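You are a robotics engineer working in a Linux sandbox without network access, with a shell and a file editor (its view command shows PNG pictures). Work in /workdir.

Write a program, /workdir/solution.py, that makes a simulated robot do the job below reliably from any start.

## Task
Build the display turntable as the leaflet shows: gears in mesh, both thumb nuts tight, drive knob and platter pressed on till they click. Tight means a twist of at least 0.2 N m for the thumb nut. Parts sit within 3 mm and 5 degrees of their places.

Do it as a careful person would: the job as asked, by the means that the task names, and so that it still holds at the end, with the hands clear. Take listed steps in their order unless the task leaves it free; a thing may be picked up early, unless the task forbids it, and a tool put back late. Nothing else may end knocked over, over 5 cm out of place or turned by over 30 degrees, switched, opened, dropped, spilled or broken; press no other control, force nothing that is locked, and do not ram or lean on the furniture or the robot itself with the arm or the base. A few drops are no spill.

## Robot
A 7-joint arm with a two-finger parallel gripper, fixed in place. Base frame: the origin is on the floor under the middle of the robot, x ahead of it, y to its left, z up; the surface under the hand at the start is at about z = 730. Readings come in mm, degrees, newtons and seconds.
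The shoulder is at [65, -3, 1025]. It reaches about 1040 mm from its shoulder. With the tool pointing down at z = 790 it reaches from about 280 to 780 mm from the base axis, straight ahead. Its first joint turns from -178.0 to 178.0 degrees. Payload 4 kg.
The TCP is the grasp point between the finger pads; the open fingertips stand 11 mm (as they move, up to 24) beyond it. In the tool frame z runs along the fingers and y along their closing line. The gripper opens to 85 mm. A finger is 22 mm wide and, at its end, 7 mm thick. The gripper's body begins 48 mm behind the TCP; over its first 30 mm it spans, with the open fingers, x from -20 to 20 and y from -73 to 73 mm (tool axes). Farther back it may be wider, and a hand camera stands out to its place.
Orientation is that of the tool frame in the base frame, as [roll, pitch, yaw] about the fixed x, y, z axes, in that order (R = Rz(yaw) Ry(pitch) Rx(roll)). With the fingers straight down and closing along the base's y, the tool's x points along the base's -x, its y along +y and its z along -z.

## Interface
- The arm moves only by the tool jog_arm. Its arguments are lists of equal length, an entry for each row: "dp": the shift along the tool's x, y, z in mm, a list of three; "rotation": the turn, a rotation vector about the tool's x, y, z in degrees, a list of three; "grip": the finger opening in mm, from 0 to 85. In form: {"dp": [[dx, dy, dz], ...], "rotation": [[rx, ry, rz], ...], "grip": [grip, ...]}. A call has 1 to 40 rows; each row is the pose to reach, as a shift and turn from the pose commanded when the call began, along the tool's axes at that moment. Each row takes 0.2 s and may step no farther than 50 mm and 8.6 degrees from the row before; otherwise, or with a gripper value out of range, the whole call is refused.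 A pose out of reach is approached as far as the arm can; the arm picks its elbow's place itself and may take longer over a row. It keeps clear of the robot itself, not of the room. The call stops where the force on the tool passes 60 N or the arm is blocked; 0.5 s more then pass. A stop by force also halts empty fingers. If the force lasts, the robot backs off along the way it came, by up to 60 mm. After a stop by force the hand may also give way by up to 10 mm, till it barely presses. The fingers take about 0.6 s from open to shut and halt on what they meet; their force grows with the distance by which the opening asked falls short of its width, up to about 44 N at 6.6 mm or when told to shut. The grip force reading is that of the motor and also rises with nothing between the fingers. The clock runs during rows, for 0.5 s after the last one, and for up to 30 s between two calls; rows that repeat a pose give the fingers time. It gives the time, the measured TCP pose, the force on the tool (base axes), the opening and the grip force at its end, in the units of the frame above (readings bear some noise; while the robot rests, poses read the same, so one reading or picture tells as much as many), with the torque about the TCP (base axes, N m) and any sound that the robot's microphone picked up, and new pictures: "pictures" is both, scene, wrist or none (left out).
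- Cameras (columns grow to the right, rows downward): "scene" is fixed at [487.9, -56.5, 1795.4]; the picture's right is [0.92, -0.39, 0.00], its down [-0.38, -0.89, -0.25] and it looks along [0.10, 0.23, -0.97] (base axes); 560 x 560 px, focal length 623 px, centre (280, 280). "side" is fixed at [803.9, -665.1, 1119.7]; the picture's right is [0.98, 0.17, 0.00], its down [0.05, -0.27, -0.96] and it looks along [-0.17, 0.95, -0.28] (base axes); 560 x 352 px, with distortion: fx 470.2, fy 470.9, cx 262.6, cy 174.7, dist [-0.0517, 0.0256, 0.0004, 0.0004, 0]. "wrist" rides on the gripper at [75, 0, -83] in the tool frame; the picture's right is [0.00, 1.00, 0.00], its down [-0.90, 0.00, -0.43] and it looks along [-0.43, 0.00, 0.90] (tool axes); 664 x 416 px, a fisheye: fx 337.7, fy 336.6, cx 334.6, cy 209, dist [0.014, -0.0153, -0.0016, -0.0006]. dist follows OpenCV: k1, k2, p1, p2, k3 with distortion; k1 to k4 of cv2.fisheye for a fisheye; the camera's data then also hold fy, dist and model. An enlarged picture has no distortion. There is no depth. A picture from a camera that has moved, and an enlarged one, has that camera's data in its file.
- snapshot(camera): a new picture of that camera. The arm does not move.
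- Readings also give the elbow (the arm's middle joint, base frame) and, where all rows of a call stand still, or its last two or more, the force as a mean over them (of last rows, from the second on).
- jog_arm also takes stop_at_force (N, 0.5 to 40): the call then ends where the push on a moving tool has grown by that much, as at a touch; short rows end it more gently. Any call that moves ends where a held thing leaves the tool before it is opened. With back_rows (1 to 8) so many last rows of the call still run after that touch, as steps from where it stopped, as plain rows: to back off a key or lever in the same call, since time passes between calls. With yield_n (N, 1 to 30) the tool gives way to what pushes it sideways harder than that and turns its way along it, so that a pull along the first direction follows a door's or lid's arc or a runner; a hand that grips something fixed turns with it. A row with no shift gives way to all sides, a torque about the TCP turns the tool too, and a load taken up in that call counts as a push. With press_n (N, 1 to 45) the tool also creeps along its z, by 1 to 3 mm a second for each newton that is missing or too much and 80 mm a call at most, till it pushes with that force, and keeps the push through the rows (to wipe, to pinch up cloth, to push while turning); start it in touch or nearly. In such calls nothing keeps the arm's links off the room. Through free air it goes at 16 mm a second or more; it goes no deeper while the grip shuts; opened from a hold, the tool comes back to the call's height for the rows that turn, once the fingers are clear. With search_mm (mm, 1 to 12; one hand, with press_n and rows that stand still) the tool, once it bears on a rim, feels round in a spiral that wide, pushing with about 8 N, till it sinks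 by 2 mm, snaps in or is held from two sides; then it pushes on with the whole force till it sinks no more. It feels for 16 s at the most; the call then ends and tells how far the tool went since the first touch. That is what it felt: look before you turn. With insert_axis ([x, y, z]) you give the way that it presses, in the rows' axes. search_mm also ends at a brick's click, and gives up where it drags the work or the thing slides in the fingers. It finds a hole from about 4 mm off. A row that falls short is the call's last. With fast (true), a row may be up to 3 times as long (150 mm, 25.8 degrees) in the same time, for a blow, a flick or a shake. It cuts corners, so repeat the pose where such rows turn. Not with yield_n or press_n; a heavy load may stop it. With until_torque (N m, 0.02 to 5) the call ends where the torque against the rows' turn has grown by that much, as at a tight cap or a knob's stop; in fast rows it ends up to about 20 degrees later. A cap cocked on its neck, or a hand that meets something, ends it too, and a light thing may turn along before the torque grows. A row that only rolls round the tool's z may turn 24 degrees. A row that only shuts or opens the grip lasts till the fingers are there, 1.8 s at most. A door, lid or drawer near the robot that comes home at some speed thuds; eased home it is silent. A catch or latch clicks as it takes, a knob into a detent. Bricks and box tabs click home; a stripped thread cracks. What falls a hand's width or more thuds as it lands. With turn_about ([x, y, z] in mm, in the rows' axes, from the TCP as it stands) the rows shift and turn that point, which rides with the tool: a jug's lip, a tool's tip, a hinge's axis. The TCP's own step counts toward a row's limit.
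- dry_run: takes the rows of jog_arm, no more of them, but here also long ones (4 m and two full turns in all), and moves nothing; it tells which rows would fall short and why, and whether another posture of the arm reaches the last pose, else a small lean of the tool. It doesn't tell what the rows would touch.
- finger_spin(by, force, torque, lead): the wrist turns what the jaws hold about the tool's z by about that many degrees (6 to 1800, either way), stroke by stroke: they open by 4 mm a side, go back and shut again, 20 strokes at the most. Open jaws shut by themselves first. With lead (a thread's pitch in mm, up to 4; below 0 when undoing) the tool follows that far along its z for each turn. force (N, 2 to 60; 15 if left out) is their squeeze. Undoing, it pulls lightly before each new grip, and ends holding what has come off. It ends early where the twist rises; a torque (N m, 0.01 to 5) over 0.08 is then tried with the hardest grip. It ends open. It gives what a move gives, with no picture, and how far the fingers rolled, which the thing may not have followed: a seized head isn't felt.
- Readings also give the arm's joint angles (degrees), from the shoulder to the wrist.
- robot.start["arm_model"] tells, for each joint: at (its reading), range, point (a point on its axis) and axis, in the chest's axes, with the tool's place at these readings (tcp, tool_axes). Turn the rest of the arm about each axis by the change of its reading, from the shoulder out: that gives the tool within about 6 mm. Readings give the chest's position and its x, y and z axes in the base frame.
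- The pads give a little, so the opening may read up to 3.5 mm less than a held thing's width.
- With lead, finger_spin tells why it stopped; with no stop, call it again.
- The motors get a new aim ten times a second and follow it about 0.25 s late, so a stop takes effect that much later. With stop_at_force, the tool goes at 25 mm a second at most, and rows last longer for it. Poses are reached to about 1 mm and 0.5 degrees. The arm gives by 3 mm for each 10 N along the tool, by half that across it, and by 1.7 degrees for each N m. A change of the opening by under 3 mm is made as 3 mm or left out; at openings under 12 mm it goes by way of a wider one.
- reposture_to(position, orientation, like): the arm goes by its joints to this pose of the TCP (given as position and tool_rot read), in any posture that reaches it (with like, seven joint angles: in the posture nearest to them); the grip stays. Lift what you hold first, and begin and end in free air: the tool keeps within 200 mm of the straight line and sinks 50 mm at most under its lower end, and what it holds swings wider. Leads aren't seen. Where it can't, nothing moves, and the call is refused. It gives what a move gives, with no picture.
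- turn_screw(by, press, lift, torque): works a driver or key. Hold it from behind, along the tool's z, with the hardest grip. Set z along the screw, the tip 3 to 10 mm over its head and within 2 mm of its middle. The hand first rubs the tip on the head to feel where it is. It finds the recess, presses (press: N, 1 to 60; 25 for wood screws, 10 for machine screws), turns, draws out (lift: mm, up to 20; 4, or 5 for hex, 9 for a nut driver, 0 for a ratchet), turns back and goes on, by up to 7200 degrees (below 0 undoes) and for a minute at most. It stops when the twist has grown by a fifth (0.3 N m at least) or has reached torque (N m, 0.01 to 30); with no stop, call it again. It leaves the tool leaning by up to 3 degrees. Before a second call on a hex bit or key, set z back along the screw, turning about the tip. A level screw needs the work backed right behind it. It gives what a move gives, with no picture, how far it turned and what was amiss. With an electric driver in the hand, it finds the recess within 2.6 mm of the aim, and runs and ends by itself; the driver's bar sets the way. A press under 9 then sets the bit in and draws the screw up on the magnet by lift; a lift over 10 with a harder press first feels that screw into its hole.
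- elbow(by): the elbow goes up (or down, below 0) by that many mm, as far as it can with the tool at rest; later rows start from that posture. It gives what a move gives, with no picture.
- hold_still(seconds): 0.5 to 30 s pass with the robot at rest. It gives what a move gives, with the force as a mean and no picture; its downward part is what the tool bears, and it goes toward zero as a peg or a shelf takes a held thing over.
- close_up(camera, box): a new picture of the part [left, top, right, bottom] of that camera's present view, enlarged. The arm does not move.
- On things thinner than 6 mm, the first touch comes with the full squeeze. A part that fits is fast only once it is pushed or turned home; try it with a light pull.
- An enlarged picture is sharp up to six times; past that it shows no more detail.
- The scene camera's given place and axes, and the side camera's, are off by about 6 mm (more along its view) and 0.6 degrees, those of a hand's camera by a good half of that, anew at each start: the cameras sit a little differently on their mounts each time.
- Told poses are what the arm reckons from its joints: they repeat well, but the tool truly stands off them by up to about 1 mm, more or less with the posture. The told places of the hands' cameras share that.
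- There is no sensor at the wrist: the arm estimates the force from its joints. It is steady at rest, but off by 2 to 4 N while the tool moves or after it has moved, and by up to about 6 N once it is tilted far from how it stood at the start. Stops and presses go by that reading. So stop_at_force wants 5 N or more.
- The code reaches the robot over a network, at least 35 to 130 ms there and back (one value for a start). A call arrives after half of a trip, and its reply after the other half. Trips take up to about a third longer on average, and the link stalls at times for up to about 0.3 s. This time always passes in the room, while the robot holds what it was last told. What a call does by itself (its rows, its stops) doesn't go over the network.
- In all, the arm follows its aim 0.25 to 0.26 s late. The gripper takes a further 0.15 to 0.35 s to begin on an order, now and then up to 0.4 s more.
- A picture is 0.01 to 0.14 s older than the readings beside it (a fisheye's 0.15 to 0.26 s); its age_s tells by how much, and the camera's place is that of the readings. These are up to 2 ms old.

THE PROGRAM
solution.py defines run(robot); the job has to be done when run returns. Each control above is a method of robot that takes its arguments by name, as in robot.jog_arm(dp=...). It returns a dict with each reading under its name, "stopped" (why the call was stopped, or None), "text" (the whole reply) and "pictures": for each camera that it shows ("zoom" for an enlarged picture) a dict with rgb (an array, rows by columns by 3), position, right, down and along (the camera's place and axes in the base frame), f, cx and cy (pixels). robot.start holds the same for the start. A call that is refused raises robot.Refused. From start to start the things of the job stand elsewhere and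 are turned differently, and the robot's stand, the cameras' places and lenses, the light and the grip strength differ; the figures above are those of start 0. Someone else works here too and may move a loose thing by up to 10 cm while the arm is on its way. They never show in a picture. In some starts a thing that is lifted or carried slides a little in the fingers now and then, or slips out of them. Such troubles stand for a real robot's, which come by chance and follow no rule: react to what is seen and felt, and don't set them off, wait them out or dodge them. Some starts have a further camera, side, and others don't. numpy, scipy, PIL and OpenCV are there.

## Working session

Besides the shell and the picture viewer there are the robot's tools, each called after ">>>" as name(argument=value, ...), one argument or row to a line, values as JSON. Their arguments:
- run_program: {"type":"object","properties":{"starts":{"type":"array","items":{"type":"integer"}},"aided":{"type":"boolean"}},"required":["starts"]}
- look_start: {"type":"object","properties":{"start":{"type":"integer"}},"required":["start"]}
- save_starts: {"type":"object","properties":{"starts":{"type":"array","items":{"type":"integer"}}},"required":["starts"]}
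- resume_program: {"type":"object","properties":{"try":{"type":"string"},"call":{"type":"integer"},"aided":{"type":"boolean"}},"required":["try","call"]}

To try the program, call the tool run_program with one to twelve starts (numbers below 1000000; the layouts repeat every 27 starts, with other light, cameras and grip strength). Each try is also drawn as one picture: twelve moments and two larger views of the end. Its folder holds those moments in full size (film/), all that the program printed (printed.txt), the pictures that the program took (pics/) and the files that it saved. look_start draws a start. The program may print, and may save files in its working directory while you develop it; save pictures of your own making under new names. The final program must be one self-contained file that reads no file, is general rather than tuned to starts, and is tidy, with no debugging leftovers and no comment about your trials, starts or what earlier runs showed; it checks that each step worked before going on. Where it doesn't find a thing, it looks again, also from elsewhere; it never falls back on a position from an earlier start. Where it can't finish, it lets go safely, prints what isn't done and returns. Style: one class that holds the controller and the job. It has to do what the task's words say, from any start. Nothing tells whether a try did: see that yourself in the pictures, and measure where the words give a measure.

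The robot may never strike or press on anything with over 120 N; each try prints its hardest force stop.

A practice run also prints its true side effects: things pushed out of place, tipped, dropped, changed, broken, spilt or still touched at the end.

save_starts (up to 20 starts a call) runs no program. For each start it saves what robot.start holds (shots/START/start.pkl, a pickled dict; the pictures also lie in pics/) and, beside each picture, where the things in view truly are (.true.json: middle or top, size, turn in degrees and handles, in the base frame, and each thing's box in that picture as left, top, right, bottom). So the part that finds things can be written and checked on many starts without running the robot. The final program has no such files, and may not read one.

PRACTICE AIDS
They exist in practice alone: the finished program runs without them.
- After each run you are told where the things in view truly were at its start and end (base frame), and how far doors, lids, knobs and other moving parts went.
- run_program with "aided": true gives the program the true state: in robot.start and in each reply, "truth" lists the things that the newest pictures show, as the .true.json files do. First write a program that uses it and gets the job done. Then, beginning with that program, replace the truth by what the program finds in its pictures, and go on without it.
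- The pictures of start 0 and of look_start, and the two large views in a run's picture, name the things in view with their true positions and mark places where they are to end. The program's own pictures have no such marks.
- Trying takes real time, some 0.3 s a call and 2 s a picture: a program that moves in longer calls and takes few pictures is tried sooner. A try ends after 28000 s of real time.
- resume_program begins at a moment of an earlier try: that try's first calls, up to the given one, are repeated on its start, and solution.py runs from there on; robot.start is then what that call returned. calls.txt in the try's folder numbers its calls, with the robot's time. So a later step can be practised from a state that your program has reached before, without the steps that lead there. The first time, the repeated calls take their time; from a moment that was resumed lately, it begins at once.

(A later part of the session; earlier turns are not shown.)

```bash
cd /workdir; for s in 1084 1112 1090; do echo == $s; cat runs/039_start$s/log.txt | head -40; cat runs/039_start$s/printed.txt | head -30; ls runs/039_start$s/pics; done
```

```text
== 1084
  #1 reposture_to position=[438.86896182052544, 29.19692422486045, 1044.8] orientation=[180, 0, 4.421730237882136] like=[4.421730237882136, 10, 0, 100, 0, 70, 0] -> [439.1, 29.1, 1044.4] F[-0.5, 0.4, 0.1] Tz0.14 w85.3 q[9, 10, 5, 95, -1, 74, 1] t7.4 
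[2] bench (540.29 145.89 732.00 | yaw -89.72 tip 0.00 -0.00) <(582.93 113.97 732.00 | yaw -90.36 tip 0.00 0.00) sup 0.76 n 72>
[4] find base scene <(507.39 141.18 732.04 | yaw -84.62 tip 0.03 -0.19) sup 0.89 n 397>
  #5 jog_arm dp=9 grip=85.00 -> [485.6, 139.3, 903.4] F[-1.7, -1.4, -1.2] Tz-0.07 w85.3 q[19, 27, 2, 99, -1, 54, -12] t12.8 
[6] calibration view 0 0 <(516.46 134.62 727.74 | yaw -84.90 tip 0.20 0.09) sup 0.97 n 388>
  #7 jog_arm dp=7 grip=85.00 -> [512.9, 71.7, 890.5] F[0.4, -0.3, -1.5] Tz-0.06 w85.3 q[-11, 36, -8, 92, -21, 63, 21] t17.9 
[8] calibration view 0 25 <(515.32 136.98 725.51 | yaw -84.88 tip 0.15 0.02) sup 1.00 n 379>
  #9 jog_arm dp=12 grip=85.00 -> [524.3, 57.3, 882.0] F[0.3, -1.3, 0.7] Tz0.07 w85.3 q[-22, 40, -23, 90, -10, 61, 73] t21.2 
[10] calibration view 60 25 <(520.16 138.96 726.13 | yaw -84.90 tip 0.00 0.07) sup 0.95 n 379>
  #11 jog_arm dp=13 grip=85.00 -> [525.8, 117.9, 903.7] F[-1.3, -1.4, -0.8] Tz-0.15 w85.3 q[-1, 33, -23, 92, 15, 58, 78] t24.7 
[12] calibration view 100 0 <(521.97 140.36 727.56 | yaw -84.92 tip -0.14 0.15) sup 0.98 n 389>
  #13 jog_arm dp=21 grip=85.00 -> [481.4, 199.0, 886.2] F[0.4, -0.7, -0.2] Tz0.03 w85.3 q[48, 37, 12, 91, 18, 63, -42] t29.8 
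[14] calibration view 0 -25 <(516.77 132.90 730.45 | yaw -84.96 tip 0.13 0.22) sup 0.96 n 381>
  #15 jog_arm dp=12 grip=85.00 -> [487.7, 210.0, 880.1] F[-0.8, 0.2, -1.6] Tz-0.01 w85.3 q[57, 41, 28, 89, 6, 62, -92] t33.1 
[16] calibration view -60 -25 <(512.23 136.01 728.41 | yaw -84.94 tip 0.13 -0.03) sup 0.96 n 385>
  #17 jog_arm dp=13 grip=85.00 -> [513.8, 157.7, 903.3] F[-0.4, -0.7, -2.3] Tz-0.02 w85.3 q[37, 32, 28, 93, -18, 58, -98] t36.6 
[18] calibration view -100 0 <(511.25 141.44 727.29 | yaw -84.89 tip 0.01 -0.32) sup 0.99 n 384>
[18] calibrated (-4.50 2.45 -4.36 | yaw 0.56 tip -0.32 -0.29) [0.29, -0.32, 0.56] (516.61 139.89 732.15 | yaw -85.52 tip 0.00 0.00) 0.19
  #19 jog_arm dp=20 grip=85.00 -> [514.1, 98.1, 926.0] F[-0.2, -1.1, -1.5] Tz0.03 w85.3 q[16, 17, 4, 114, -2, 29, -10] t41.5 
[20] leaflet <(593.31 112.09 732.15 | yaw -91.20 tip 0.00 0.00) sup 0.58 n 55>
  #21 jog_arm dp=10 grip=85.00 -> [355.7, 137.1, 912.0] F[0.9, 0.4, -0.9] Tz0.1 w85.3 q[21, 13, -4, 120, 1, 47, 0] t44.4 
[22] candidate bridge bar <(384.97 171.29 732.17 | yaw 78.75 tip 0.00 0.00) sup 1.00 n 194> 1.00
[23] part bridge bar <(385.10 171.05 732.40 | yaw 78.71 tip 0.00 0.00) sup 1.00 n 194> 1.00 1.00
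[23] candidate platter <(507.56 -72.20 732.39 | yaw -89.72 tip 0.00 0.00) sup 0.66 n 333> 0.66
[24] part platter <(508.63 -75.00 732.19 | yaw -89.72 tip 0.00 0.00) sup 0.85 n 333> 1.00 0.85
[24] candidate drive knob <(404.38 -82.17 732.04 | yaw -89.72 tip 0.00 0.00) sup 0.93 n 160> 0.93
[25] part drive knob <(404.42 -82.48 731.96 | yaw -89.72 tip 0.00 0.00) sup 0.82 n 160> 1.00 0.82
  #26 jog_arm dp=10 grip=85.00 -> [415.5, -83.3, 911.7] F[-0.8, 0.8, -0.2] Tz-0.01 w85.3 q[-4, 18, 12, 114, -5, 50, 6] t52.3 
[27] candidate model mount <(499.41 -168.83 732.11 | yaw -89.72 tip 0.00 0.00) sup 0.91 n 174> 0.91
[28] part model mount <(499.32 -168.99 732.09 | yaw -89.72 tip 0.00 0.00) sup 0.91 n 174> 1.00 0.91
  #29 jog_arm dp=10 grip=85.00 -> [626.4, -140.7, 912.4] F[-0.3, 0.4, -1.6] Tz0.04 w85.3 q[-8, 44, 13, 67, -10, 70, 6] t59.2 
[30] candidate thumb nut <(681.77 -143.35 732.26 | yaw -89.72 tip 0.00 0.00) sup 0.99 n 110> 0.99
[31] part thumb nut <(681.35 -143.38 732.74 | yaw -89.74 tip 1.46 -1.09) sup 1.00 n 94> 1.00 1.00
[31] candidate thumb nut <(617.13 -193.23 732.21 | yaw -89.72 tip 0.00 0.00) sup 0.88 n 117> 0.88
[32] part thumb nut <(616.85 -193.57 732.31 | yaw -89.72 tip 0.00 0.00) sup 0.96 n 117> 1.00 0.96
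  #33 jog_arm dp=19 grip=85.00 -> [418.4, 363.9, 912.8] F[1.1, -1.7, -1.3] Tz0.08 w85.3 q[43, 34, -4, 85, 3, 61, -3] t66.6 
[34] candidate yellow gear <(379.46 493.45 731.76 | yaw -89.72 tip -0.02 5.07) sup 0.84 n 137> 0.66
[35] part yellow gear <(379.36 493.77 731.77 | yaw -89.72 tip -0.02 3.76) sup 0.97 n 137> 1.00 0.89
[35] candidate red gear <(436.98 381.63 732.15 | yaw -89.72 tip 0.00 0.00) sup 0.70 n 198> 0.97
[36] part red gear <(437.24 381.44 732.34 | yaw -89.72 tip 0.00 0.00) sup 0.90 n 198> 1.00 1.00
missing ['white gear']
000_scene.json
000_scene.png
000_side.json
000_side.png
000_wrist.json
000_wrist.png
003_scene.json
003_scene.png
004_scene.json
004_scene.png
005_zoom.json
005_zoom.png
007_zoom.json
007_zoom.png
010_zoom.json
010_zoom.png
012_zoom.json
012_zoom.png
015_zoom.json
015_zoom.png
018_zoom.json
018_zoom.png
020_zoom.json
020_zoom.png
023_zoom.json
023_zoom.png
025_wrist.json
025_wrist.png
028_wrist.json
028_wrist.png
029_zoom.json
029_zoom.png
030_zoom.json
030_zoom.png
031_zoom.json
031_zoom.png
034_wrist.json
034_wrist.png
035_zoom.json
035_zoom.png
038_wrist.json
038_wrist.png
039_zoom.json
039_zoom.png
040_zoom.json
040_zoom.png
043_wrist.json
043_wrist.png
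044_zoom.json
044_zoom.png
045_zoom.json
045_zoom.png
046_zoom.json
046_zoom.png
047_zoom.json
047_zoom.png
050_wrist.json
050_wrist.png
== 1112
  #1 reposture_to position=[435.29521012626685, -59.61128463874288, 1045.0] orientation=[180, 0, -9.02537077966767] like=[-9.02537077966767, 10, 0, 100, 0, 70, 0] -> [435.3, -59.8, 1045.0] F[-0.1, 0.5, -1.2] Tz0.11 w85.1 q[-7, 10, 2, 95, 0, 74, 0] t7.9 
[2] bench (565.04 344.40 732.00 | yaw -44.68 tip 0.00 -0.00) <(591.29 379.21 732.00 | yaw -45.79 tip 0.00 0.00) sup 0.56 n 72>
[4] find base scene <(517.42 342.97 723.81 | yaw -40.12 tip 0.28 0.36) sup 0.90 n 397>
  #5 jog_arm dp=15 grip=85.00 -> [501.8, 326.4, 902.6] F[-0.1, -0.1, -1.1] Tz0.04 w85.1 q[27, 41, -18, 76, 13, 65, 4] t14.4 
[6] calibration view 0 0 <(528.25 345.01 730.69 | yaw -40.89 tip -0.25 -0.10) sup 0.96 n 389>
  #7 jog_arm dp=7 grip=85.00 -> [551.3, 277.8, 887.5] F[0.2, 1.0, -0.8] Tz0.1 w85.1 q[4, 51, -28, 67, -3, 71, 27] t19.4 
[8] calibration view 0 25 <(527.71 346.12 728.28 | yaw -41.04 tip 0.04 -0.13) sup 0.90 n 380>
  #9 jog_arm dp=12 grip=85.00 -> [571.3, 275.6, 879.7] F[-0.1, 1.5, -0.7] Tz0.08 w85.1 q[-1, 58, -42, 62, 10, 74, 80] t22.6 
[10] calibration view 60 25 <(526.47 350.86 730.64 | yaw -40.97 tip 0.08 -0.21) sup 0.93 n 383>
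  #11 elbow by=300 -> [571.3, 275.6, 879.4] F[1.2, 1.5, -1.4] Tz0.11 w85.1 q[12, 52, -9, 63, -17, 75, 97] t24.8 ['out of reach, approached as far as the arm can: row 1']
  #12 jog_arm dp=13 grip=85.00 -> [545.6, 339.5, 902.6] F[-0.2, 1.0, -1.3] Tz0.01 w85.1 q[32, 45, -7, 65, 5, 70, 111] t28.0 
[13] calibration view 100 0 <(523.64 351.78 730.31 | yaw -40.86 tip -0.15 -0.04) sup 0.96 n 390>
  #14 jog_arm dp=21 grip=85.00 -> [470.5, 386.0, 891.0] F[0.2, 0.3, -1.4] Tz0.16 w85.1 q[70, 49, 29, 70, 3, 70, -1] t33.0 
[15] calibration view 0 -25 <(528.29 345.03 732.48 | yaw -40.65 tip -0.31 -0.04) sup 0.93 n 379>
  #16 jog_arm dp=12 grip=85.00 -> [469.8, 399.4, 881.9] F[0.1, 0.3, -1.9] Tz0.16 w85.1 q[76, 54, 44, 67, -10, 72, -53] t36.2 
[17] calibration view -60 -25 <(524.58 341.40 733.27 | yaw -40.77 tip -0.20 0.03) sup 0.94 n 382>
  #18 elbow by=300 -> [470.0, 399.5, 881.9] F[-1.0, -0.4, -0.7] Tz0.29 w85.1 q[68, 51, 25, 67, 6, 72, -64] t38.0 ['out of reach, approached as far as the arm can: row 1']
  #19 jog_arm dp=13 grip=85.00 -> [510.3, 358.2, 903.2] F[0.2, 1.0, -0.7] Tz-0.04 w85.1 q[50, 44, 23, 71, -17, 69, -77] t41.1 
[20] calibration view -100 0 <(521.15 341.92 730.69 | yaw -40.85 tip 0.06 0.00) sup 0.97 n 384>
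[20] calibrated (-4.31 1.04 -0.65 | yaw -0.82 tip 0.09 0.39) [-0.39, 0.09, -0.82] (523.18 346.54 731.91 | yaw -40.09 tip 0.00 0.00) 0.21
  #21 jog_arm dp=20 grip=85.00 -> [532.8, 335.7, 926.0] F[-0.1, 0.6, -1.2] Tz-0.05 w85.1 q[34, 30, -2, 93, 2, 37, 7] t46.0 
[22] leaflet <(597.85 382.05 731.91 | yaw -45.17 tip 0.00 0.00) sup 0.55 n 55>
  #23 jog_arm dp=8 grip=85.00 -> [431.0, 212.0, 912.8] F[0.7, 0.3, -0.4] Tz0.14 w85.1 q[30, 24, 1, 102, -1, 54, 1] t48.4 
[24] candidate bridge bar <(445.89 276.70 732.17 | yaw -40.19 tip 0.00 0.00) sup 0.99 n 194> 0.99
[25] part bridge bar <(445.79 276.28 732.11 | yaw -40.22 tip 0.00 0.00) sup 1.00 n 194> 1.00 1.00
[25] candidate yellow gear <(296.86 298.37 732.03 | yaw -44.68 tip 0.00 0.00) sup 0.87 n 128> 0.73
[26] part yellow gear <(296.56 297.97 732.17 | yaw -44.68 tip 0.00 0.00) sup 0.99 n 128> 1.00 0.98
[26] candidate drive knob <(420.75 199.12 732.06 | yaw -44.68 tip 0.00 0.00) sup 0.80 n 160> 0.80
[27] part drive knob <(420.54 198.64 731.88 | yaw -44.68 tip 0.00 0.00) sup 0.95 n 160> 1.00 0.95
[27] candidate thumb nut <(595.20 181.01 731.93 | yaw -44.68 tip 0.00 0.00) sup 0.91 n 66> 0.91
[28] part thumb nut <(595.22 180.67 731.92 | yaw -44.68 tip 0.00 0.00) sup 0.91 n 117> 1.00 0.91
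[28] candidate spacer <(391.51 459.84 731.73 | yaw -44.68 tip 0.00 0.00) sup 0.97 n 120> 0.97
[29] part spacer <(391.30 460.27 731.58 | yaw -44.68 tip 0.00 0.00) sup 0.95 n 120> 0.75 0.95
  #30 jog_arm dp=10 grip=85.00 -> [315.0, 412.6, 911.5] F[-0.3, 1.1, -0.4] Tz0.15 w85.1 q[53, 32, -8, 90, 6, 59, -5] t56.7 
  #32 jog_arm dp=16 grip=85.00 -> [634.7, 96.6, 909.6] F[0.0, 0.6, -0.9] Tz0.08 w85.1 q[13, 43, 7, 68, -6, 70, 4] t64.5 
[33] candidate platter <(648.17 69.90 732.26 | yaw -44.68 tip 0.00 0.00) sup 0.69 n 333> 0.69
[34] part platter <(647.52 69.19 731.96 | yaw -44.68 tip 0.00 0.00) sup 0.90 n 333> 1.00 0.90
  #35 jog_arm dp=19 grip=85.00 -> [404.1, 576.3, 906.4] F[0.1, 2.0, -1.5] Tz-0.02 w85.1 q[57, 49, -4, 58, 4, 63, -2] t73.0 
[36] candidate red gear <(410.41 575.45 731.97 | yaw -44.68 tip 0.00 0.00) sup 0.67 n 195> 0.85
[37] part red gear <(410.68 575.35 732.15 | yaw -44.68 tip 0.00 0.00) sup 0.90 n 195> 1.00 1.00
missing ['white gear']
000_scene.json
000_scene.png
000_side.json
000_side.png
000_wrist.json
000_wrist.png
003_scene.json
003_scene.png
004_scene.json
004_scene.png
005_zoom.json
005_zoom.png
008_zoom.json
008_zoom.png
010_zoom.json
010_zoom.png
013_zoom.json
013_zoom.png
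017_zoom.json
017_zoom.png
020_zoom.json
020_zoom.png
022_zoom.json
022_zoom.png
026_zoom.json
026_zoom.png
028_wrist.json
028_wrist.png
031_wrist.json
031_wrist.png
032_zoom.json
032_zoom.png
033_zoom.json
033_zoom.png
034_zoom.json
034_zoom.png
035_zoom.json
035_zoom.png
036_zoom.json
036_zoom.png
039_wrist.json
039_wrist.png
042_wrist.json
042_wrist.png
043_zoom.json
043_zoom.png
046_wrist.json
046_wrist.png
047_zoom.json
047_zoom.png
048_zoom.json
048_zoom.png
051_wrist.json
051_wrist.png
052_zoom.json
052_zoom.png
053_zoom.json
053_zoom.png
== 1090
  #1 reposture_to position=[439.48983753561816, -17.650927445406246, 1044.9] orientation=[180, 0, -2.662335973879195] like=[-2.662335973879195, 10, 0, 100, 0, 70, 0] -> [439.1, -17.7, 1044.3] F[1.0, 0.6, -0.5] Tz-0.02 w85.3 q[1, 10, 5, 95, -1, 75, 1] t7.6 
[2] bench (619.75 324.75 732.00 | yaw -45.00 tip 0.00 -0.00) <(577.68 367.95 732.00 | yaw -46.56 tip 0.00 0.00) sup 0.79 n 72>
[4] find base scene <(550.22 279.27 745.67 | yaw 134.53 tip -0.68 -0.20) sup 0.91 n 397>
  #5 jog_arm dp=13 grip=85.00 -> [535.7, 263.7, 903.3] F[-0.3, -0.1, 0.2] Tz-0.17 w85.3 q[22, 39, -12, 78, 8, 64, 9] t14.0 
[6] calibration view 0 0 <(541.91 268.10 730.34 | yaw 134.37 tip -0.34 0.03) sup 0.98 n 378>
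  #7 jog_arm dp=7 grip=85.00 -> [557.5, 197.9, 886.7] F[-0.7, 0.1, 0.4] Tz-0.12 w85.3 q[-3, 47, -23, 75, -8, 68, 35] t19.1 
[8] calibration view 0 25 <(540.97 269.03 729.82 | yaw 134.25 tip -0.06 -0.03) sup 0.90 n 385>
  #9 jog_arm dp=12 grip=85.00 -> [576.0, 193.4, 880.2] F[0.6, -0.1, -0.3] Tz-0.14 w85.3 q[-10, 53, -38, 70, 5, 69, 86] t22.5 
[10] calibration view 60 25 <(540.23 269.46 730.86 | yaw 134.28 tip -0.03 -0.16) sup 0.92 n 386>
  #11 elbow by=300 -> [576.4, 193.4, 880.7] F[0.4, -0.6, -0.1] Tz-0.15 w85.3 q[0, 48, -14, 71, -14, 70, 99] t24.5 ['out of reach, approached as far as the arm can: row 1']
  #12 jog_arm dp=13 grip=85.00 -> [558.3, 256.7, 902.3] F[-0.4, 0.7, 0.3] Tz-0.02 w85.3 q[20, 42, -14, 73, 10, 66, 110] t27.7 
[13] calibration view 100 0 <(539.65 268.79 730.31 | yaw 134.38 tip -0.20 0.02) sup 0.96 n 384>
  #14 jog_arm dp=21 grip=85.00 -> [492.9, 309.6, 890.2] F[0.0, -0.3, 0.6] Tz-0.04 w85.3 q[62, 45, 24, 78, 8, 67, -3] t32.9 
[15] calibration view 0 -25 <(542.29 267.38 730.93 | yaw 134.56 tip -0.40 0.10) sup 0.90 n 379>
  #16 jog_arm dp=12 grip=85.00 -> [490.6, 327.8, 882.2] F[0.9, 0.2, -0.5] Tz-0.28 w85.3 q[70, 50, 39, 74, -4, 69, -55] t36.2 
[17] calibration view -60 -25 <(542.03 266.17 731.11 | yaw 134.46 tip -0.38 0.15) sup 0.93 n 379>
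  #18 elbow by=300 -> [490.8, 327.8, 882.6] F[0.4, 0.0, -0.8] Tz-0.15 w85.3 q[55, 46, 9, 74, 18, 70, -71] t38.5 ['out of reach, approached as far as the arm can: row 1']
  #19 jog_arm dp=13 grip=85.00 -> [529.8, 284.2, 903.3] F[-0.9, 0.2, 0.0] Tz-0.13 w85.3 q[36, 39, 8, 77, -5, 64, -82] t41.7 
[20] calibration view -100 0 <(540.85 266.25 729.97 | yaw 134.38 tip 0.02 0.11) sup 0.93 n 390>
[20] calibrated (0.69 0.97 -1.57 | yaw -0.30 tip -0.20 0.25) [-0.25, -0.21, -0.3] (540.49 267.55 732.38 | yaw 134.59 tip 0.00 0.00) 0.14
  #21 jog_arm dp=20 grip=85.00 -> [503.6, 309.5, 926.5] F[0.1, 0.1, -1.0] Tz-0.07 w85.3 q[23, 27, -17, 100, 15, 34, -4] t46.7 
[22] leaflet <(567.09 353.53 732.38 | yaw -46.50 tip 0.00 0.00) sup 0.59 n 56>
  #23 jog_arm dp=9 grip=85.00 -> [468.4, 179.1, 912.8] F[-1.7, -0.3, 0.2] Tz-0.09 w85.3 q[14, 27, -13, 98, 7, 56, -7] t49.4 
[24] candidate bridge bar <(493.29 204.55 732.66 | yaw -44.59 tip 0.00 0.00) sup 0.98 n 194> 0.98
[25] part bridge bar <(493.21 204.43 732.67 | yaw -44.61 tip 0.00 0.00) sup 1.00 n 194> 1.00 1.00
[25] candidate yellow gear <(392.27 209.52 732.07 | yaw -45.00 tip -2.00 -2.00) sup 0.80 n 135> 0.68
[26] part yellow gear <(391.83 208.73 732.41 | yaw -45.00 tip 0.00 0.00) sup 0.90 n 137> 1.00 0.91
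[26] candidate drive knob <(613.01 33.89 732.38 | yaw -45.00 tip 0.00 0.00) sup 0.91 n 162> 0.91
[27] part drive knob <(613.01 33.77 732.30 | yaw -45.00 tip 0.00 0.00) sup 0.87 n 162> 1.00 0.87
[27] candidate thumb nut <(650.07 88.25 732.38 | yaw -45.00 tip 0.00 0.00) sup 0.82 n 88> 0.82
[28] part thumb nut <(650.07 88.27 732.50 | yaw -45.00 tip 0.00 0.00) sup 0.90 n 118> 1.00 0.90
  #29 jog_arm dp=10 grip=85.00 -> [352.9, 378.6, 912.3] F[0.3, -0.7, -0.7] Tz0.01 w85.3 q[38, 33, -23, 91, 14, 60, -12] t57.7 
[30] candidate white gear <(359.17 389.99 732.71 | yaw -45.00 tip 0.00 0.00) sup 0.64 n 200> 0.96
[31] part white gear <(359.33 389.72 732.56 | yaw -45.00 tip 0.00 0.00) sup 0.83 n 200> 1.00 1.00
[31] candidate spacer <(253.60 312.44 730.23 | yaw -45.00 tip 0.00 0.00) sup 0.86 n 120> 0.86
[32] part spacer <(253.56 312.39 730.14 | yaw -45.00 tip 0.00 0.00) sup 0.97 n 120> 0.92 0.97
  #33 jog_arm dp=8 grip=85.00 -> [424.7, 519.3, 896.3] F[0.7, -1.2, -1.1] Tz0.09 w85.3 q[43, 40, -20, 83, 20, 40, -15] t64.4 
[34] candidate red gear <(433.89 621.43 732.49 | yaw -45.00 tip 0.00 0.00) sup 0.66 n 190> 0.57
[35] part red gear <(434.23 621.53 730.86 | yaw -45.00 tip 0.00 0.00) sup 0.91 n 190> 1.00 0.93
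[35] candidate spacer <(376.55 572.20 729.13 | yaw -45.00 tip -6.81 6.65) sup 0.91 n 120> 0.91
missing []
000_scene.json
000_scene.png
000_side.json
000_side.png
000_wrist.json
000_wrist.png
003_scene.json
003_scene.png
004_scene.json
004_scene.png
005_zoom.json
005_zoom.png
008_zoom.json
008_zoom.png
011_zoom.json
011_zoom.png
013_zoom.json
013_zoom.png
017_zoom.json
017_zoom.png
020_zoom.json
020_zoom.png
022_zoom.json
022_zoom.png
026_zoom.json
026_zoom.png
029_wrist.json
029_wrist.png
031_wrist.json
031_wrist.png
032_zoom.json
032_zoom.png
033_zoom.json
033_zoom.png
035_zoom.json
035_zoom.png
036_zoom.json
036_zoom.png
039_wrist.json
039_wrist.png
040_zoom.json
040_zoom.png
041_zoom.json
041_zoom.png
044_wrist.json
044_wrist.png
045_zoom.json
045_zoom.png
046_zoom.json
046_zoom.png
049_wrist.json
049_wrist.png
050_zoom.json
050_zoom.png
051_zoom.json
051_zoom.png
052_zoom.json
052_zoom.png
```

```bash
cd /workdir; cat dev/p1_shapes.py
```

```text
"""Builds the display turntable in the order of its leaflet.

Lengths are in mm, angles in degrees and poses are 4 x 4 matrices in the robot's base frame.
Things are found and measured by fitting their outlines to the edges in the pictures.
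"""
import re
from functools import cache
from itertools import islice, product
from types import SimpleNamespace

import cv2
import numpy as np
from scipy.optimize import least_squares
from scipy.spatial.transform import Rotation

# ---------------------------------------------------------------- geometry

UP = np.array([0.0, 0.0, 1.0])
inverse, norm = np.linalg.inv, np.linalg.norm


def frame(position=(0, 0, 0), rotation=(0, 0, 0)):
    """A pose from a position and a rotation vector."""
    pose = np.eye(4)
    pose[:3, :3] = Rotation.from_rotvec(rotation, degrees=True).as_matrix()
    pose[:3, 3] = position
    return pose


def upright(position, yaw=0.0):
    return frame(position, (0, 0, yaw))


def shifted(pose, by):
    return frame(by) @ pose


def carry(pose, points):
    return np.asarray(points, float) @ pose[:3, :3].T + pose[:3, 3]


def rotation_of(pose):
    return Rotation.from_matrix(pose[:3, :3]).as_rotvec(degrees=True)


def heading(vector):
    return float(np.degrees(np.arctan2(vector[1], vector[0])))


def level(azimuth):
    return np.array([np.cos(np.radians(azimuth)), np.sin(np.radians(azimuth)), 0.0])


def unit(vectors):
    return vectors / np.maximum(norm(vectors, axis=-1, keepdims=True), 1e-9)


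def wrap(angle, period=360.0):
    return (angle + period / 2) % period - period / 2


def swing(start, end):
    """The shortest rotation vector that takes one direction to another."""
    axis = np.cross(start, end)
    return unit(axis) * np.degrees(np.arctan2(norm(axis), np.dot(start, end)))


def tilt_of(pose):
    return float(norm(swing(UP, pose[:3, 2])))


def hand_pose(position, yaw, lean=(0, 0, 0)):
    """The tool pointing down with its camera towards yaw, then leant by a rotation vector."""
    return frame(position, lean) @ upright((0, 0, 0), yaw) @ frame(rotation=(180, 0, 0))


def yaw_and_lean(pose):
    lean = swing(-UP, pose[:3, 2])
    return heading((frame(rotation=-lean) @ pose)[:3, 0]), lean


def lean_towards(azimuth, tilt):
    return level(azimuth - 90) * tilt


def lean_to_stand(pose):
    """The lean of the hand towards its camera at which a part, so posed in the tool frame, stands upright."""
    return float(np.degrees(np.arctan2(pose[0, 2], -pose[2, 2])))


def circle(radius, count=24, z=0.0):
    angles = np.linspace(0, 2 * np.pi, count, endpoint=False)
    return np.column_stack([radius * np.cos(angles), radius * np.sin(angles), np.full(count, z)])


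def lowest(body, pose):
    return carry(pose, body.hull)[:, 2].min()


def middle_of(body, pose):
    return carry(pose, UP * body.height / 2)


def core_of(body, pose):
    """Points inside the body, so posed, that pictures from above show in its colour."""
    return carry(pose, body.core if tilt_of(pose) < 45 else body.bulk)


def flipped(body, pose):
    return pose @ frame(UP * body.height, (180, 0, 0))


def distance_to(body, pose, points):
    """The distance of each point from the body's solids; below zero inside them."""
    local = carry(inverse(pose), points)
    excess = [np.column_stack([np.hypot(local[:, 0] - x, local[:, 1]) - radius,
                               np.maximum(z0 - local[:, 2], local[:, 2] - z1)])
              for x, radius, z0, z1 in body.drums]
    excess += [np.maximum(np.subtract(low, local), local - high) for low, high in body.blocks]
    return np.min([norm(np.maximum(e, 0), axis=1) + np.minimum(e.max(axis=1), 0) for e in excess], axis=0)


def hidden_by(body, pose, points, eye):
    """Tells for each point whether the body stands between it and the eye."""
    to_body = inverse(pose)
    start = carry(to_body, points)
    ray = carry(to_body, eye) - start
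    ray[np.abs(ray) < 1e-9] = 1e-9
    hidden = np.zeros(len(start), bool)
    for x, radius, z0, z1 in body.drums:
        ends = np.clip(np.sort((np.array([z0 + 0.05, z1 - 0.05]) - start[:, 2:]) / ray[:, 2:]), 0, 1)
        offset, flat = start[:, :2] - (x, 0), ray[:, :2]
        nearest = np.clip(-(offset * flat).sum(1) / (flat * flat).sum(1), ends[:, 0], ends[:, 1])
        hidden |= (ends[:, 1] > ends[:, 0]) & (norm(offset + flat * nearest[:, None], axis=1) < radius - 0.12)
    for low, high in body.blocks:
        ends = np.sort(np.stack([(np.add(low, 0.05) - start) / ray, (np.add(high, -0.05) - start) / ray]), axis=0)
        hidden |= np.maximum(ends[0].max(1), 0) < np.minimum(ends[1].min(1), 1)
    return hidden


# ---------------------------------------------------------------- the kit

PLATE_HALF = np.array([125.0, 45.0])
POSTS = (-103.0, 103.0)
PINS = {'white gear': 29.0, 'yellow gear': -21.5, 'red gear': -57.0}
PLATE_TOP, WASHER_TOP, PIN_TOP, BAR_FOOT, BAR_TOP, POST_TOP, SHAFT_TOP = 12.0, 14.0, 30.0, 35.0, 44.0, 57.0, 58.0
THREAD_PITCH = 1.25

# Each step: the part, its x on the base, and the heights of its foot where it meets what it goes onto,
# where it comes to rest by itself, and in the finished turntable.
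STEPS = [SimpleNamespace(kind=kind, x=x, mouth=mouth, rest=rest, seat=seat) for kind, x, mouth, rest, seat in (
    *((kind, x, PIN_TOP, WASHER_TOP, WASHER_TOP) for kind, x in PINS.items()),
    *(('spacer', x, POST_TOP, PLATE_TOP, PLATE_TOP) for x in POSTS),
    ('bridge bar', 0.0, SHAFT_TOP, BAR_FOOT, BAR_FOOT),
    *(('thumb nut', x, POST_TOP, 51.5, BAR_TOP) for x in POSTS),
    ('drive knob', PINS['red gear'], SHAFT_TOP, 47.4, 46.2),
    ('platter', PINS['white gear'], SHAFT_TOP, 47.4, 46.2),
    ('model mount', PINS['white gear'], 68.2, 52.2, 52.2))]
PUSH_FITS = ('drive knob', 'platter')


def shape(drums=(), blocks=(), rings=(), walls=(), lines=(), teeth=0, **more):
    """A thing in its own frame, standing on z = 0 with everything round centred on the x axis.

    Solids: drums (x, radius, z0, z1) and blocks (low corner, high corner).
    Edges: rings (x, radius, z), walls (x, radius, z0, z1) and lines (start, end, weight).
    """
    return SimpleNamespace(drums=list(drums), blocks=list(blocks), rings=list(rings),
                           walls=list(walls), lines=list(lines), teeth=teeth, **more)


def outline(half_x, half_y, z, weight):
    corners = [(-half_x, -half_y, z), (half_x, -half_y, z), (half_x, half_y, z), (-half_x, half_y, z)]
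    return [(corners[i - 1], corners[i], weight) for i in range(4)]


def part(radius, height, grips, colour, core, topples=(), **edges):
    """A loose part.

    grips: each a width and two heights between which the fingers can hold it; it is built in by the first.
    core: points inside it that pictures from above show in its colour.
    topples: the tilts at which it comes to rest when it has fallen over.
    """
    body = shape(radius=radius, height=height, grips=grips, width=grips[0][0], colour=colour, core=core,
                 topples=topples, **edges)
    body.rights_from = 0.6 * np.degrees(np.arctan2(radius, min(height / 2, 13)))
    body.bulk = np.vstack([circle(0.6 * r, 12, np.mean(ends)) for _, r, *ends in body.drums]
                          + [np.linspace(low, high, 14)[1:-1] for low, high in body.blocks])
    body.hull = np.vstack([circle(r, 16, z) for _, r, *ends in body.drums for z in ends]
                          + [np.linspace((low[0], y, z), (high[0], y, z), 15) for low, high in body.blocks
                             for y, z in product((low[1], high[1]), (low[2], high[2]))])
    return body


def gear(teeth, shaft, colour, topples):
    root, tip = 1.25 * teeth - 3.125, 1.25 * teeth + 2.5
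    drums = [(0, tip, 0, 6), (0, root, 6, 8), (0, 9, 8, 20)]
    rings = [(0, root, 0), (0, 3.2, 0), (0, root, 8), (0, 9, 20)]
    walls = [(0, 9, 8, 20)]
    if shaft:
        drums += [(0, 6, 20, 31.2), (0, 4.5, 31.2, 42.8)]
        rings += [(0, 6, 31.2), (0, 4.5, 42.8), (0, 3.3, 44)]
        walls += [(0, 6, 20, 31.2), (0, 4.5, 31.2, 42.8)]
    else:
        rings += [(0, 3.2, 20)]
    return part(tip, 44 if shaft else 20, [(18, 8, 20), (2 * tip, 0, 7)], colour, circle(root - 1.5, z=6), topples,
                drums=drums, rings=rings, walls=walls, teeth=teeth)


SHAPES = {
    'bridge bar': part(119, 9, [(32, 0, 9)], 'wood', np.array(list(product(range(-110, 111, 20), (-10, 10), [7]))),
                       (90,), blocks=[((-118, -16, 0), (118, 16, 9))], lines=outline(118, 16, 9, 0.5),
                       rings=[(x, 4.35, 9) for x in POSTS] + [(-57, 6.35, 9), (29, 6.35, 9)]),
    'platter': part(55, 22, [(24, 6.5, 20)], 'dark', circle(39, z=4), drums=[(0, 55, 0, 6), (0, 12, 6, 20.5)],
                    rings=[(0, r, 6) for r in (55, 48.75, 47.25, 30.75, 29.25)] + [(0, 10.6, 22)]),
    'white gear': gear(24, True, 'white', (127,)),
    'yellow gear': gear(16, False, 'yellow', (134,)),
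    'red gear': gear(12, True, 'red', (109,)),
    'drive knob': part(18, 20, [(36, 1.5, 17)], 'blue', circle(13, z=16), (90, 180),
                       drums=[(0, 18, 0, 17), (0, 15, 17, 20)],
                       rings=[(0, 15, 20), (0, 18, 17), (0, 18, 0)], walls=[(0, 18, 0, 17)]),
    'model mount': part(16, 66, [(32, 2.5, 19), (8, 28, 56)], 'metal', circle(11, z=19), (90, 103),
                        drums=[(0, 16, 0, 19), (0, 8, 19, 24), (0, 4, 24, 58), (0, 6, 58, 63)],
                        rings=[(0, 16, 19), (0, 16, 0), (0, 6, 63), (0, 3, 66)],
                        walls=[(0, 16, 0, 19), (0, 4, 26, 56)]),
    'thumb nut': part(13, 13, [(26, 1, 13)], 'metal', circle(9, z=10), (90, 180), drums=[(0, 8, 0, 4), (0, 13, 4, 13)],
                      rings=[(0, 13, 13), (0, 4.35, 13), (0, 13, 4), (0, 8, 0), (0, 5.1, 0)],
                      walls=[(0, 13, 4, 13), (0, 8, 0, 4)]),
    'spacer': part(9, 23, [(18, 2, 23)], 'dark', circle(6.7, z=19), (90,), drums=[(0, 9, 0, 23)],
                   rings=[(0, r, z) for r in (9, 4.35) for z in (0, 23)], walls=[(0, 9, 0, 23)]),
}


def assembly(steps):
    """The base with the parts of these steps on it, as one shape."""
    whole = shape([(x, 3, WASHER_TOP, PIN_TOP - 1) for x in PINS.values()]
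                  + [(x, 4, PLATE_TOP, POST_TOP - 1) for x in POSTS],
                  blocks=[((*-PLATE_HALF, 0), (*PLATE_HALF, 10.9))], lines=outline(124.6, 44.4, 11.1, 0.1),
                  rings=[(x, r, z) for x in PINS.values() for r, z in ((7, WASHER_TOP), (2, PIN_TOP))]
                  + [(x, 3, POST_TOP) for x in POSTS],
                  walls=[(x, 4, PLATE_TOP, POST_TOP - 4) for x in POSTS], radius=133, height=POST_TOP,
                  colour='plate', core=np.array([(x, y, 10) for x in range(-120, 121, 20) for y in (-38, 38)]),
                  hull=np.array([(*PLATE_HALF * signs, 0) for signs in product((-1, 1), repeat=2)]))
    for step in steps:
        body, at = SHAPES[step.kind], np.array([step.x, 0, step.seat])
        whole.drums += [(x + step.x, r, z0 + step.seat, z1 + step.seat) for x, r, z0, z1 in body.drums]
        whole.walls += [(x + step.x, r, z0 + step.seat, z1 + step.seat) for x, r, z0, z1 in body.walls]
        whole.rings += [(x + step.x, r, z + step.seat) for x, r, z in body.rings]
        whole.blocks += [(at + low, at + high) for low, high in body.blocks]
        whole.lines += [(at + start, at + end, weight) for start, end, weight in body.lines]
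        whole.height = max(whole.height, step.seat + body.height)
    return whole


# The mat's frame is at its middle, with y towards the wall. ROOM is the wall and the exhibits beside the mat.
MAT_HALF, MAT_THICKNESS, BENCH_TOP = np.array([337.0, 237.0]), 2.0, 730.0
ROOM = shape(blocks=[((-2000, 243, -50), (2000, 500, 2000)), ((-1200, 55, -50), (-432, 243, 170))])

# The leaflet's frame is at the middle of its foot. Its solids, sheet and stand, lean back from there.
LEAFLET_LEAN = 27.0
LEAFLET_SOLIDS = shape(blocks=[((-210, 0.2, 0), (210, 3, 297)), ((-180, 3, -200), (180, 300, 297))])
LEAFLET_EDGES = shape(lines=[((-210, 0, 0), (210, 0, 0), 1)] + [((x, 0, 0), (x, 135, 265), 1) for x in (-210, 210)])

# ---------------------------------------------------------------- the hand

CAMERA_POSE = frame((75, 0, -83), (0, -25.5, 0)) @ upright((0, 0, 0), 90)


def finger_reach(opening):
    """How far the fingertips stand beyond the TCP; the fingers swing forward as they shut."""
    return np.sqrt(57.15 ** 2 - (opening / 2 - 5.44) ** 2) - 32.7


def hand_shape(opening):
    """The gripper as it hides things from its own camera, in the tool frame."""
    gap, tip = opening / 2, finger_reach(opening)
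    blocks = [((-22, -45, -140), (22, 45, -55))]
    for low, high in (((-12, gap - 0.8, tip - 39), (12, gap + 14, tip + 1.5)),
                      ((-20, gap - 3, -60), (20, gap + 32, tip - 39))):
        blocks += [(low, high), ((low[0], -high[1], low[2]), (high[0], -low[1], high[2]))]
    return shape(blocks=blocks)


def hand_balls(opening):
    """The hand and wrist as balls (x, y, z, radius) in the tool frame."""
    gap, tip = opening / 2, finger_reach(opening)
    side = [(x, gap + r, tip - back, r) for back, r in ((4, 4), (12, 5), (21, 6.5), (31, 7))
            for x in (r - 11, 0, 11 - r)]
    side += [(x, y, z, 13) for x in (-7, 7)
             for y, z in ((gap + 17, tip - 48), (gap / 2 + 38, tip / 2 - 60), (50 + gap / 4, -78))]
    side += [(0, 22, -76, 24), (52, 28, -148, 23)]
    middle = [(-44, 0, -97, 27), (81, 0, -95, 26), (50, 0, -115, 14)]
    middle += [(0, 0, z, 42) for z in (-115, -145, -175, -205)] + [(0, 0, z, 52) for z in (-250, -310)]
    return np.array(side + [(x, -y, z, r) for x, y, z, r in side] + middle)
```

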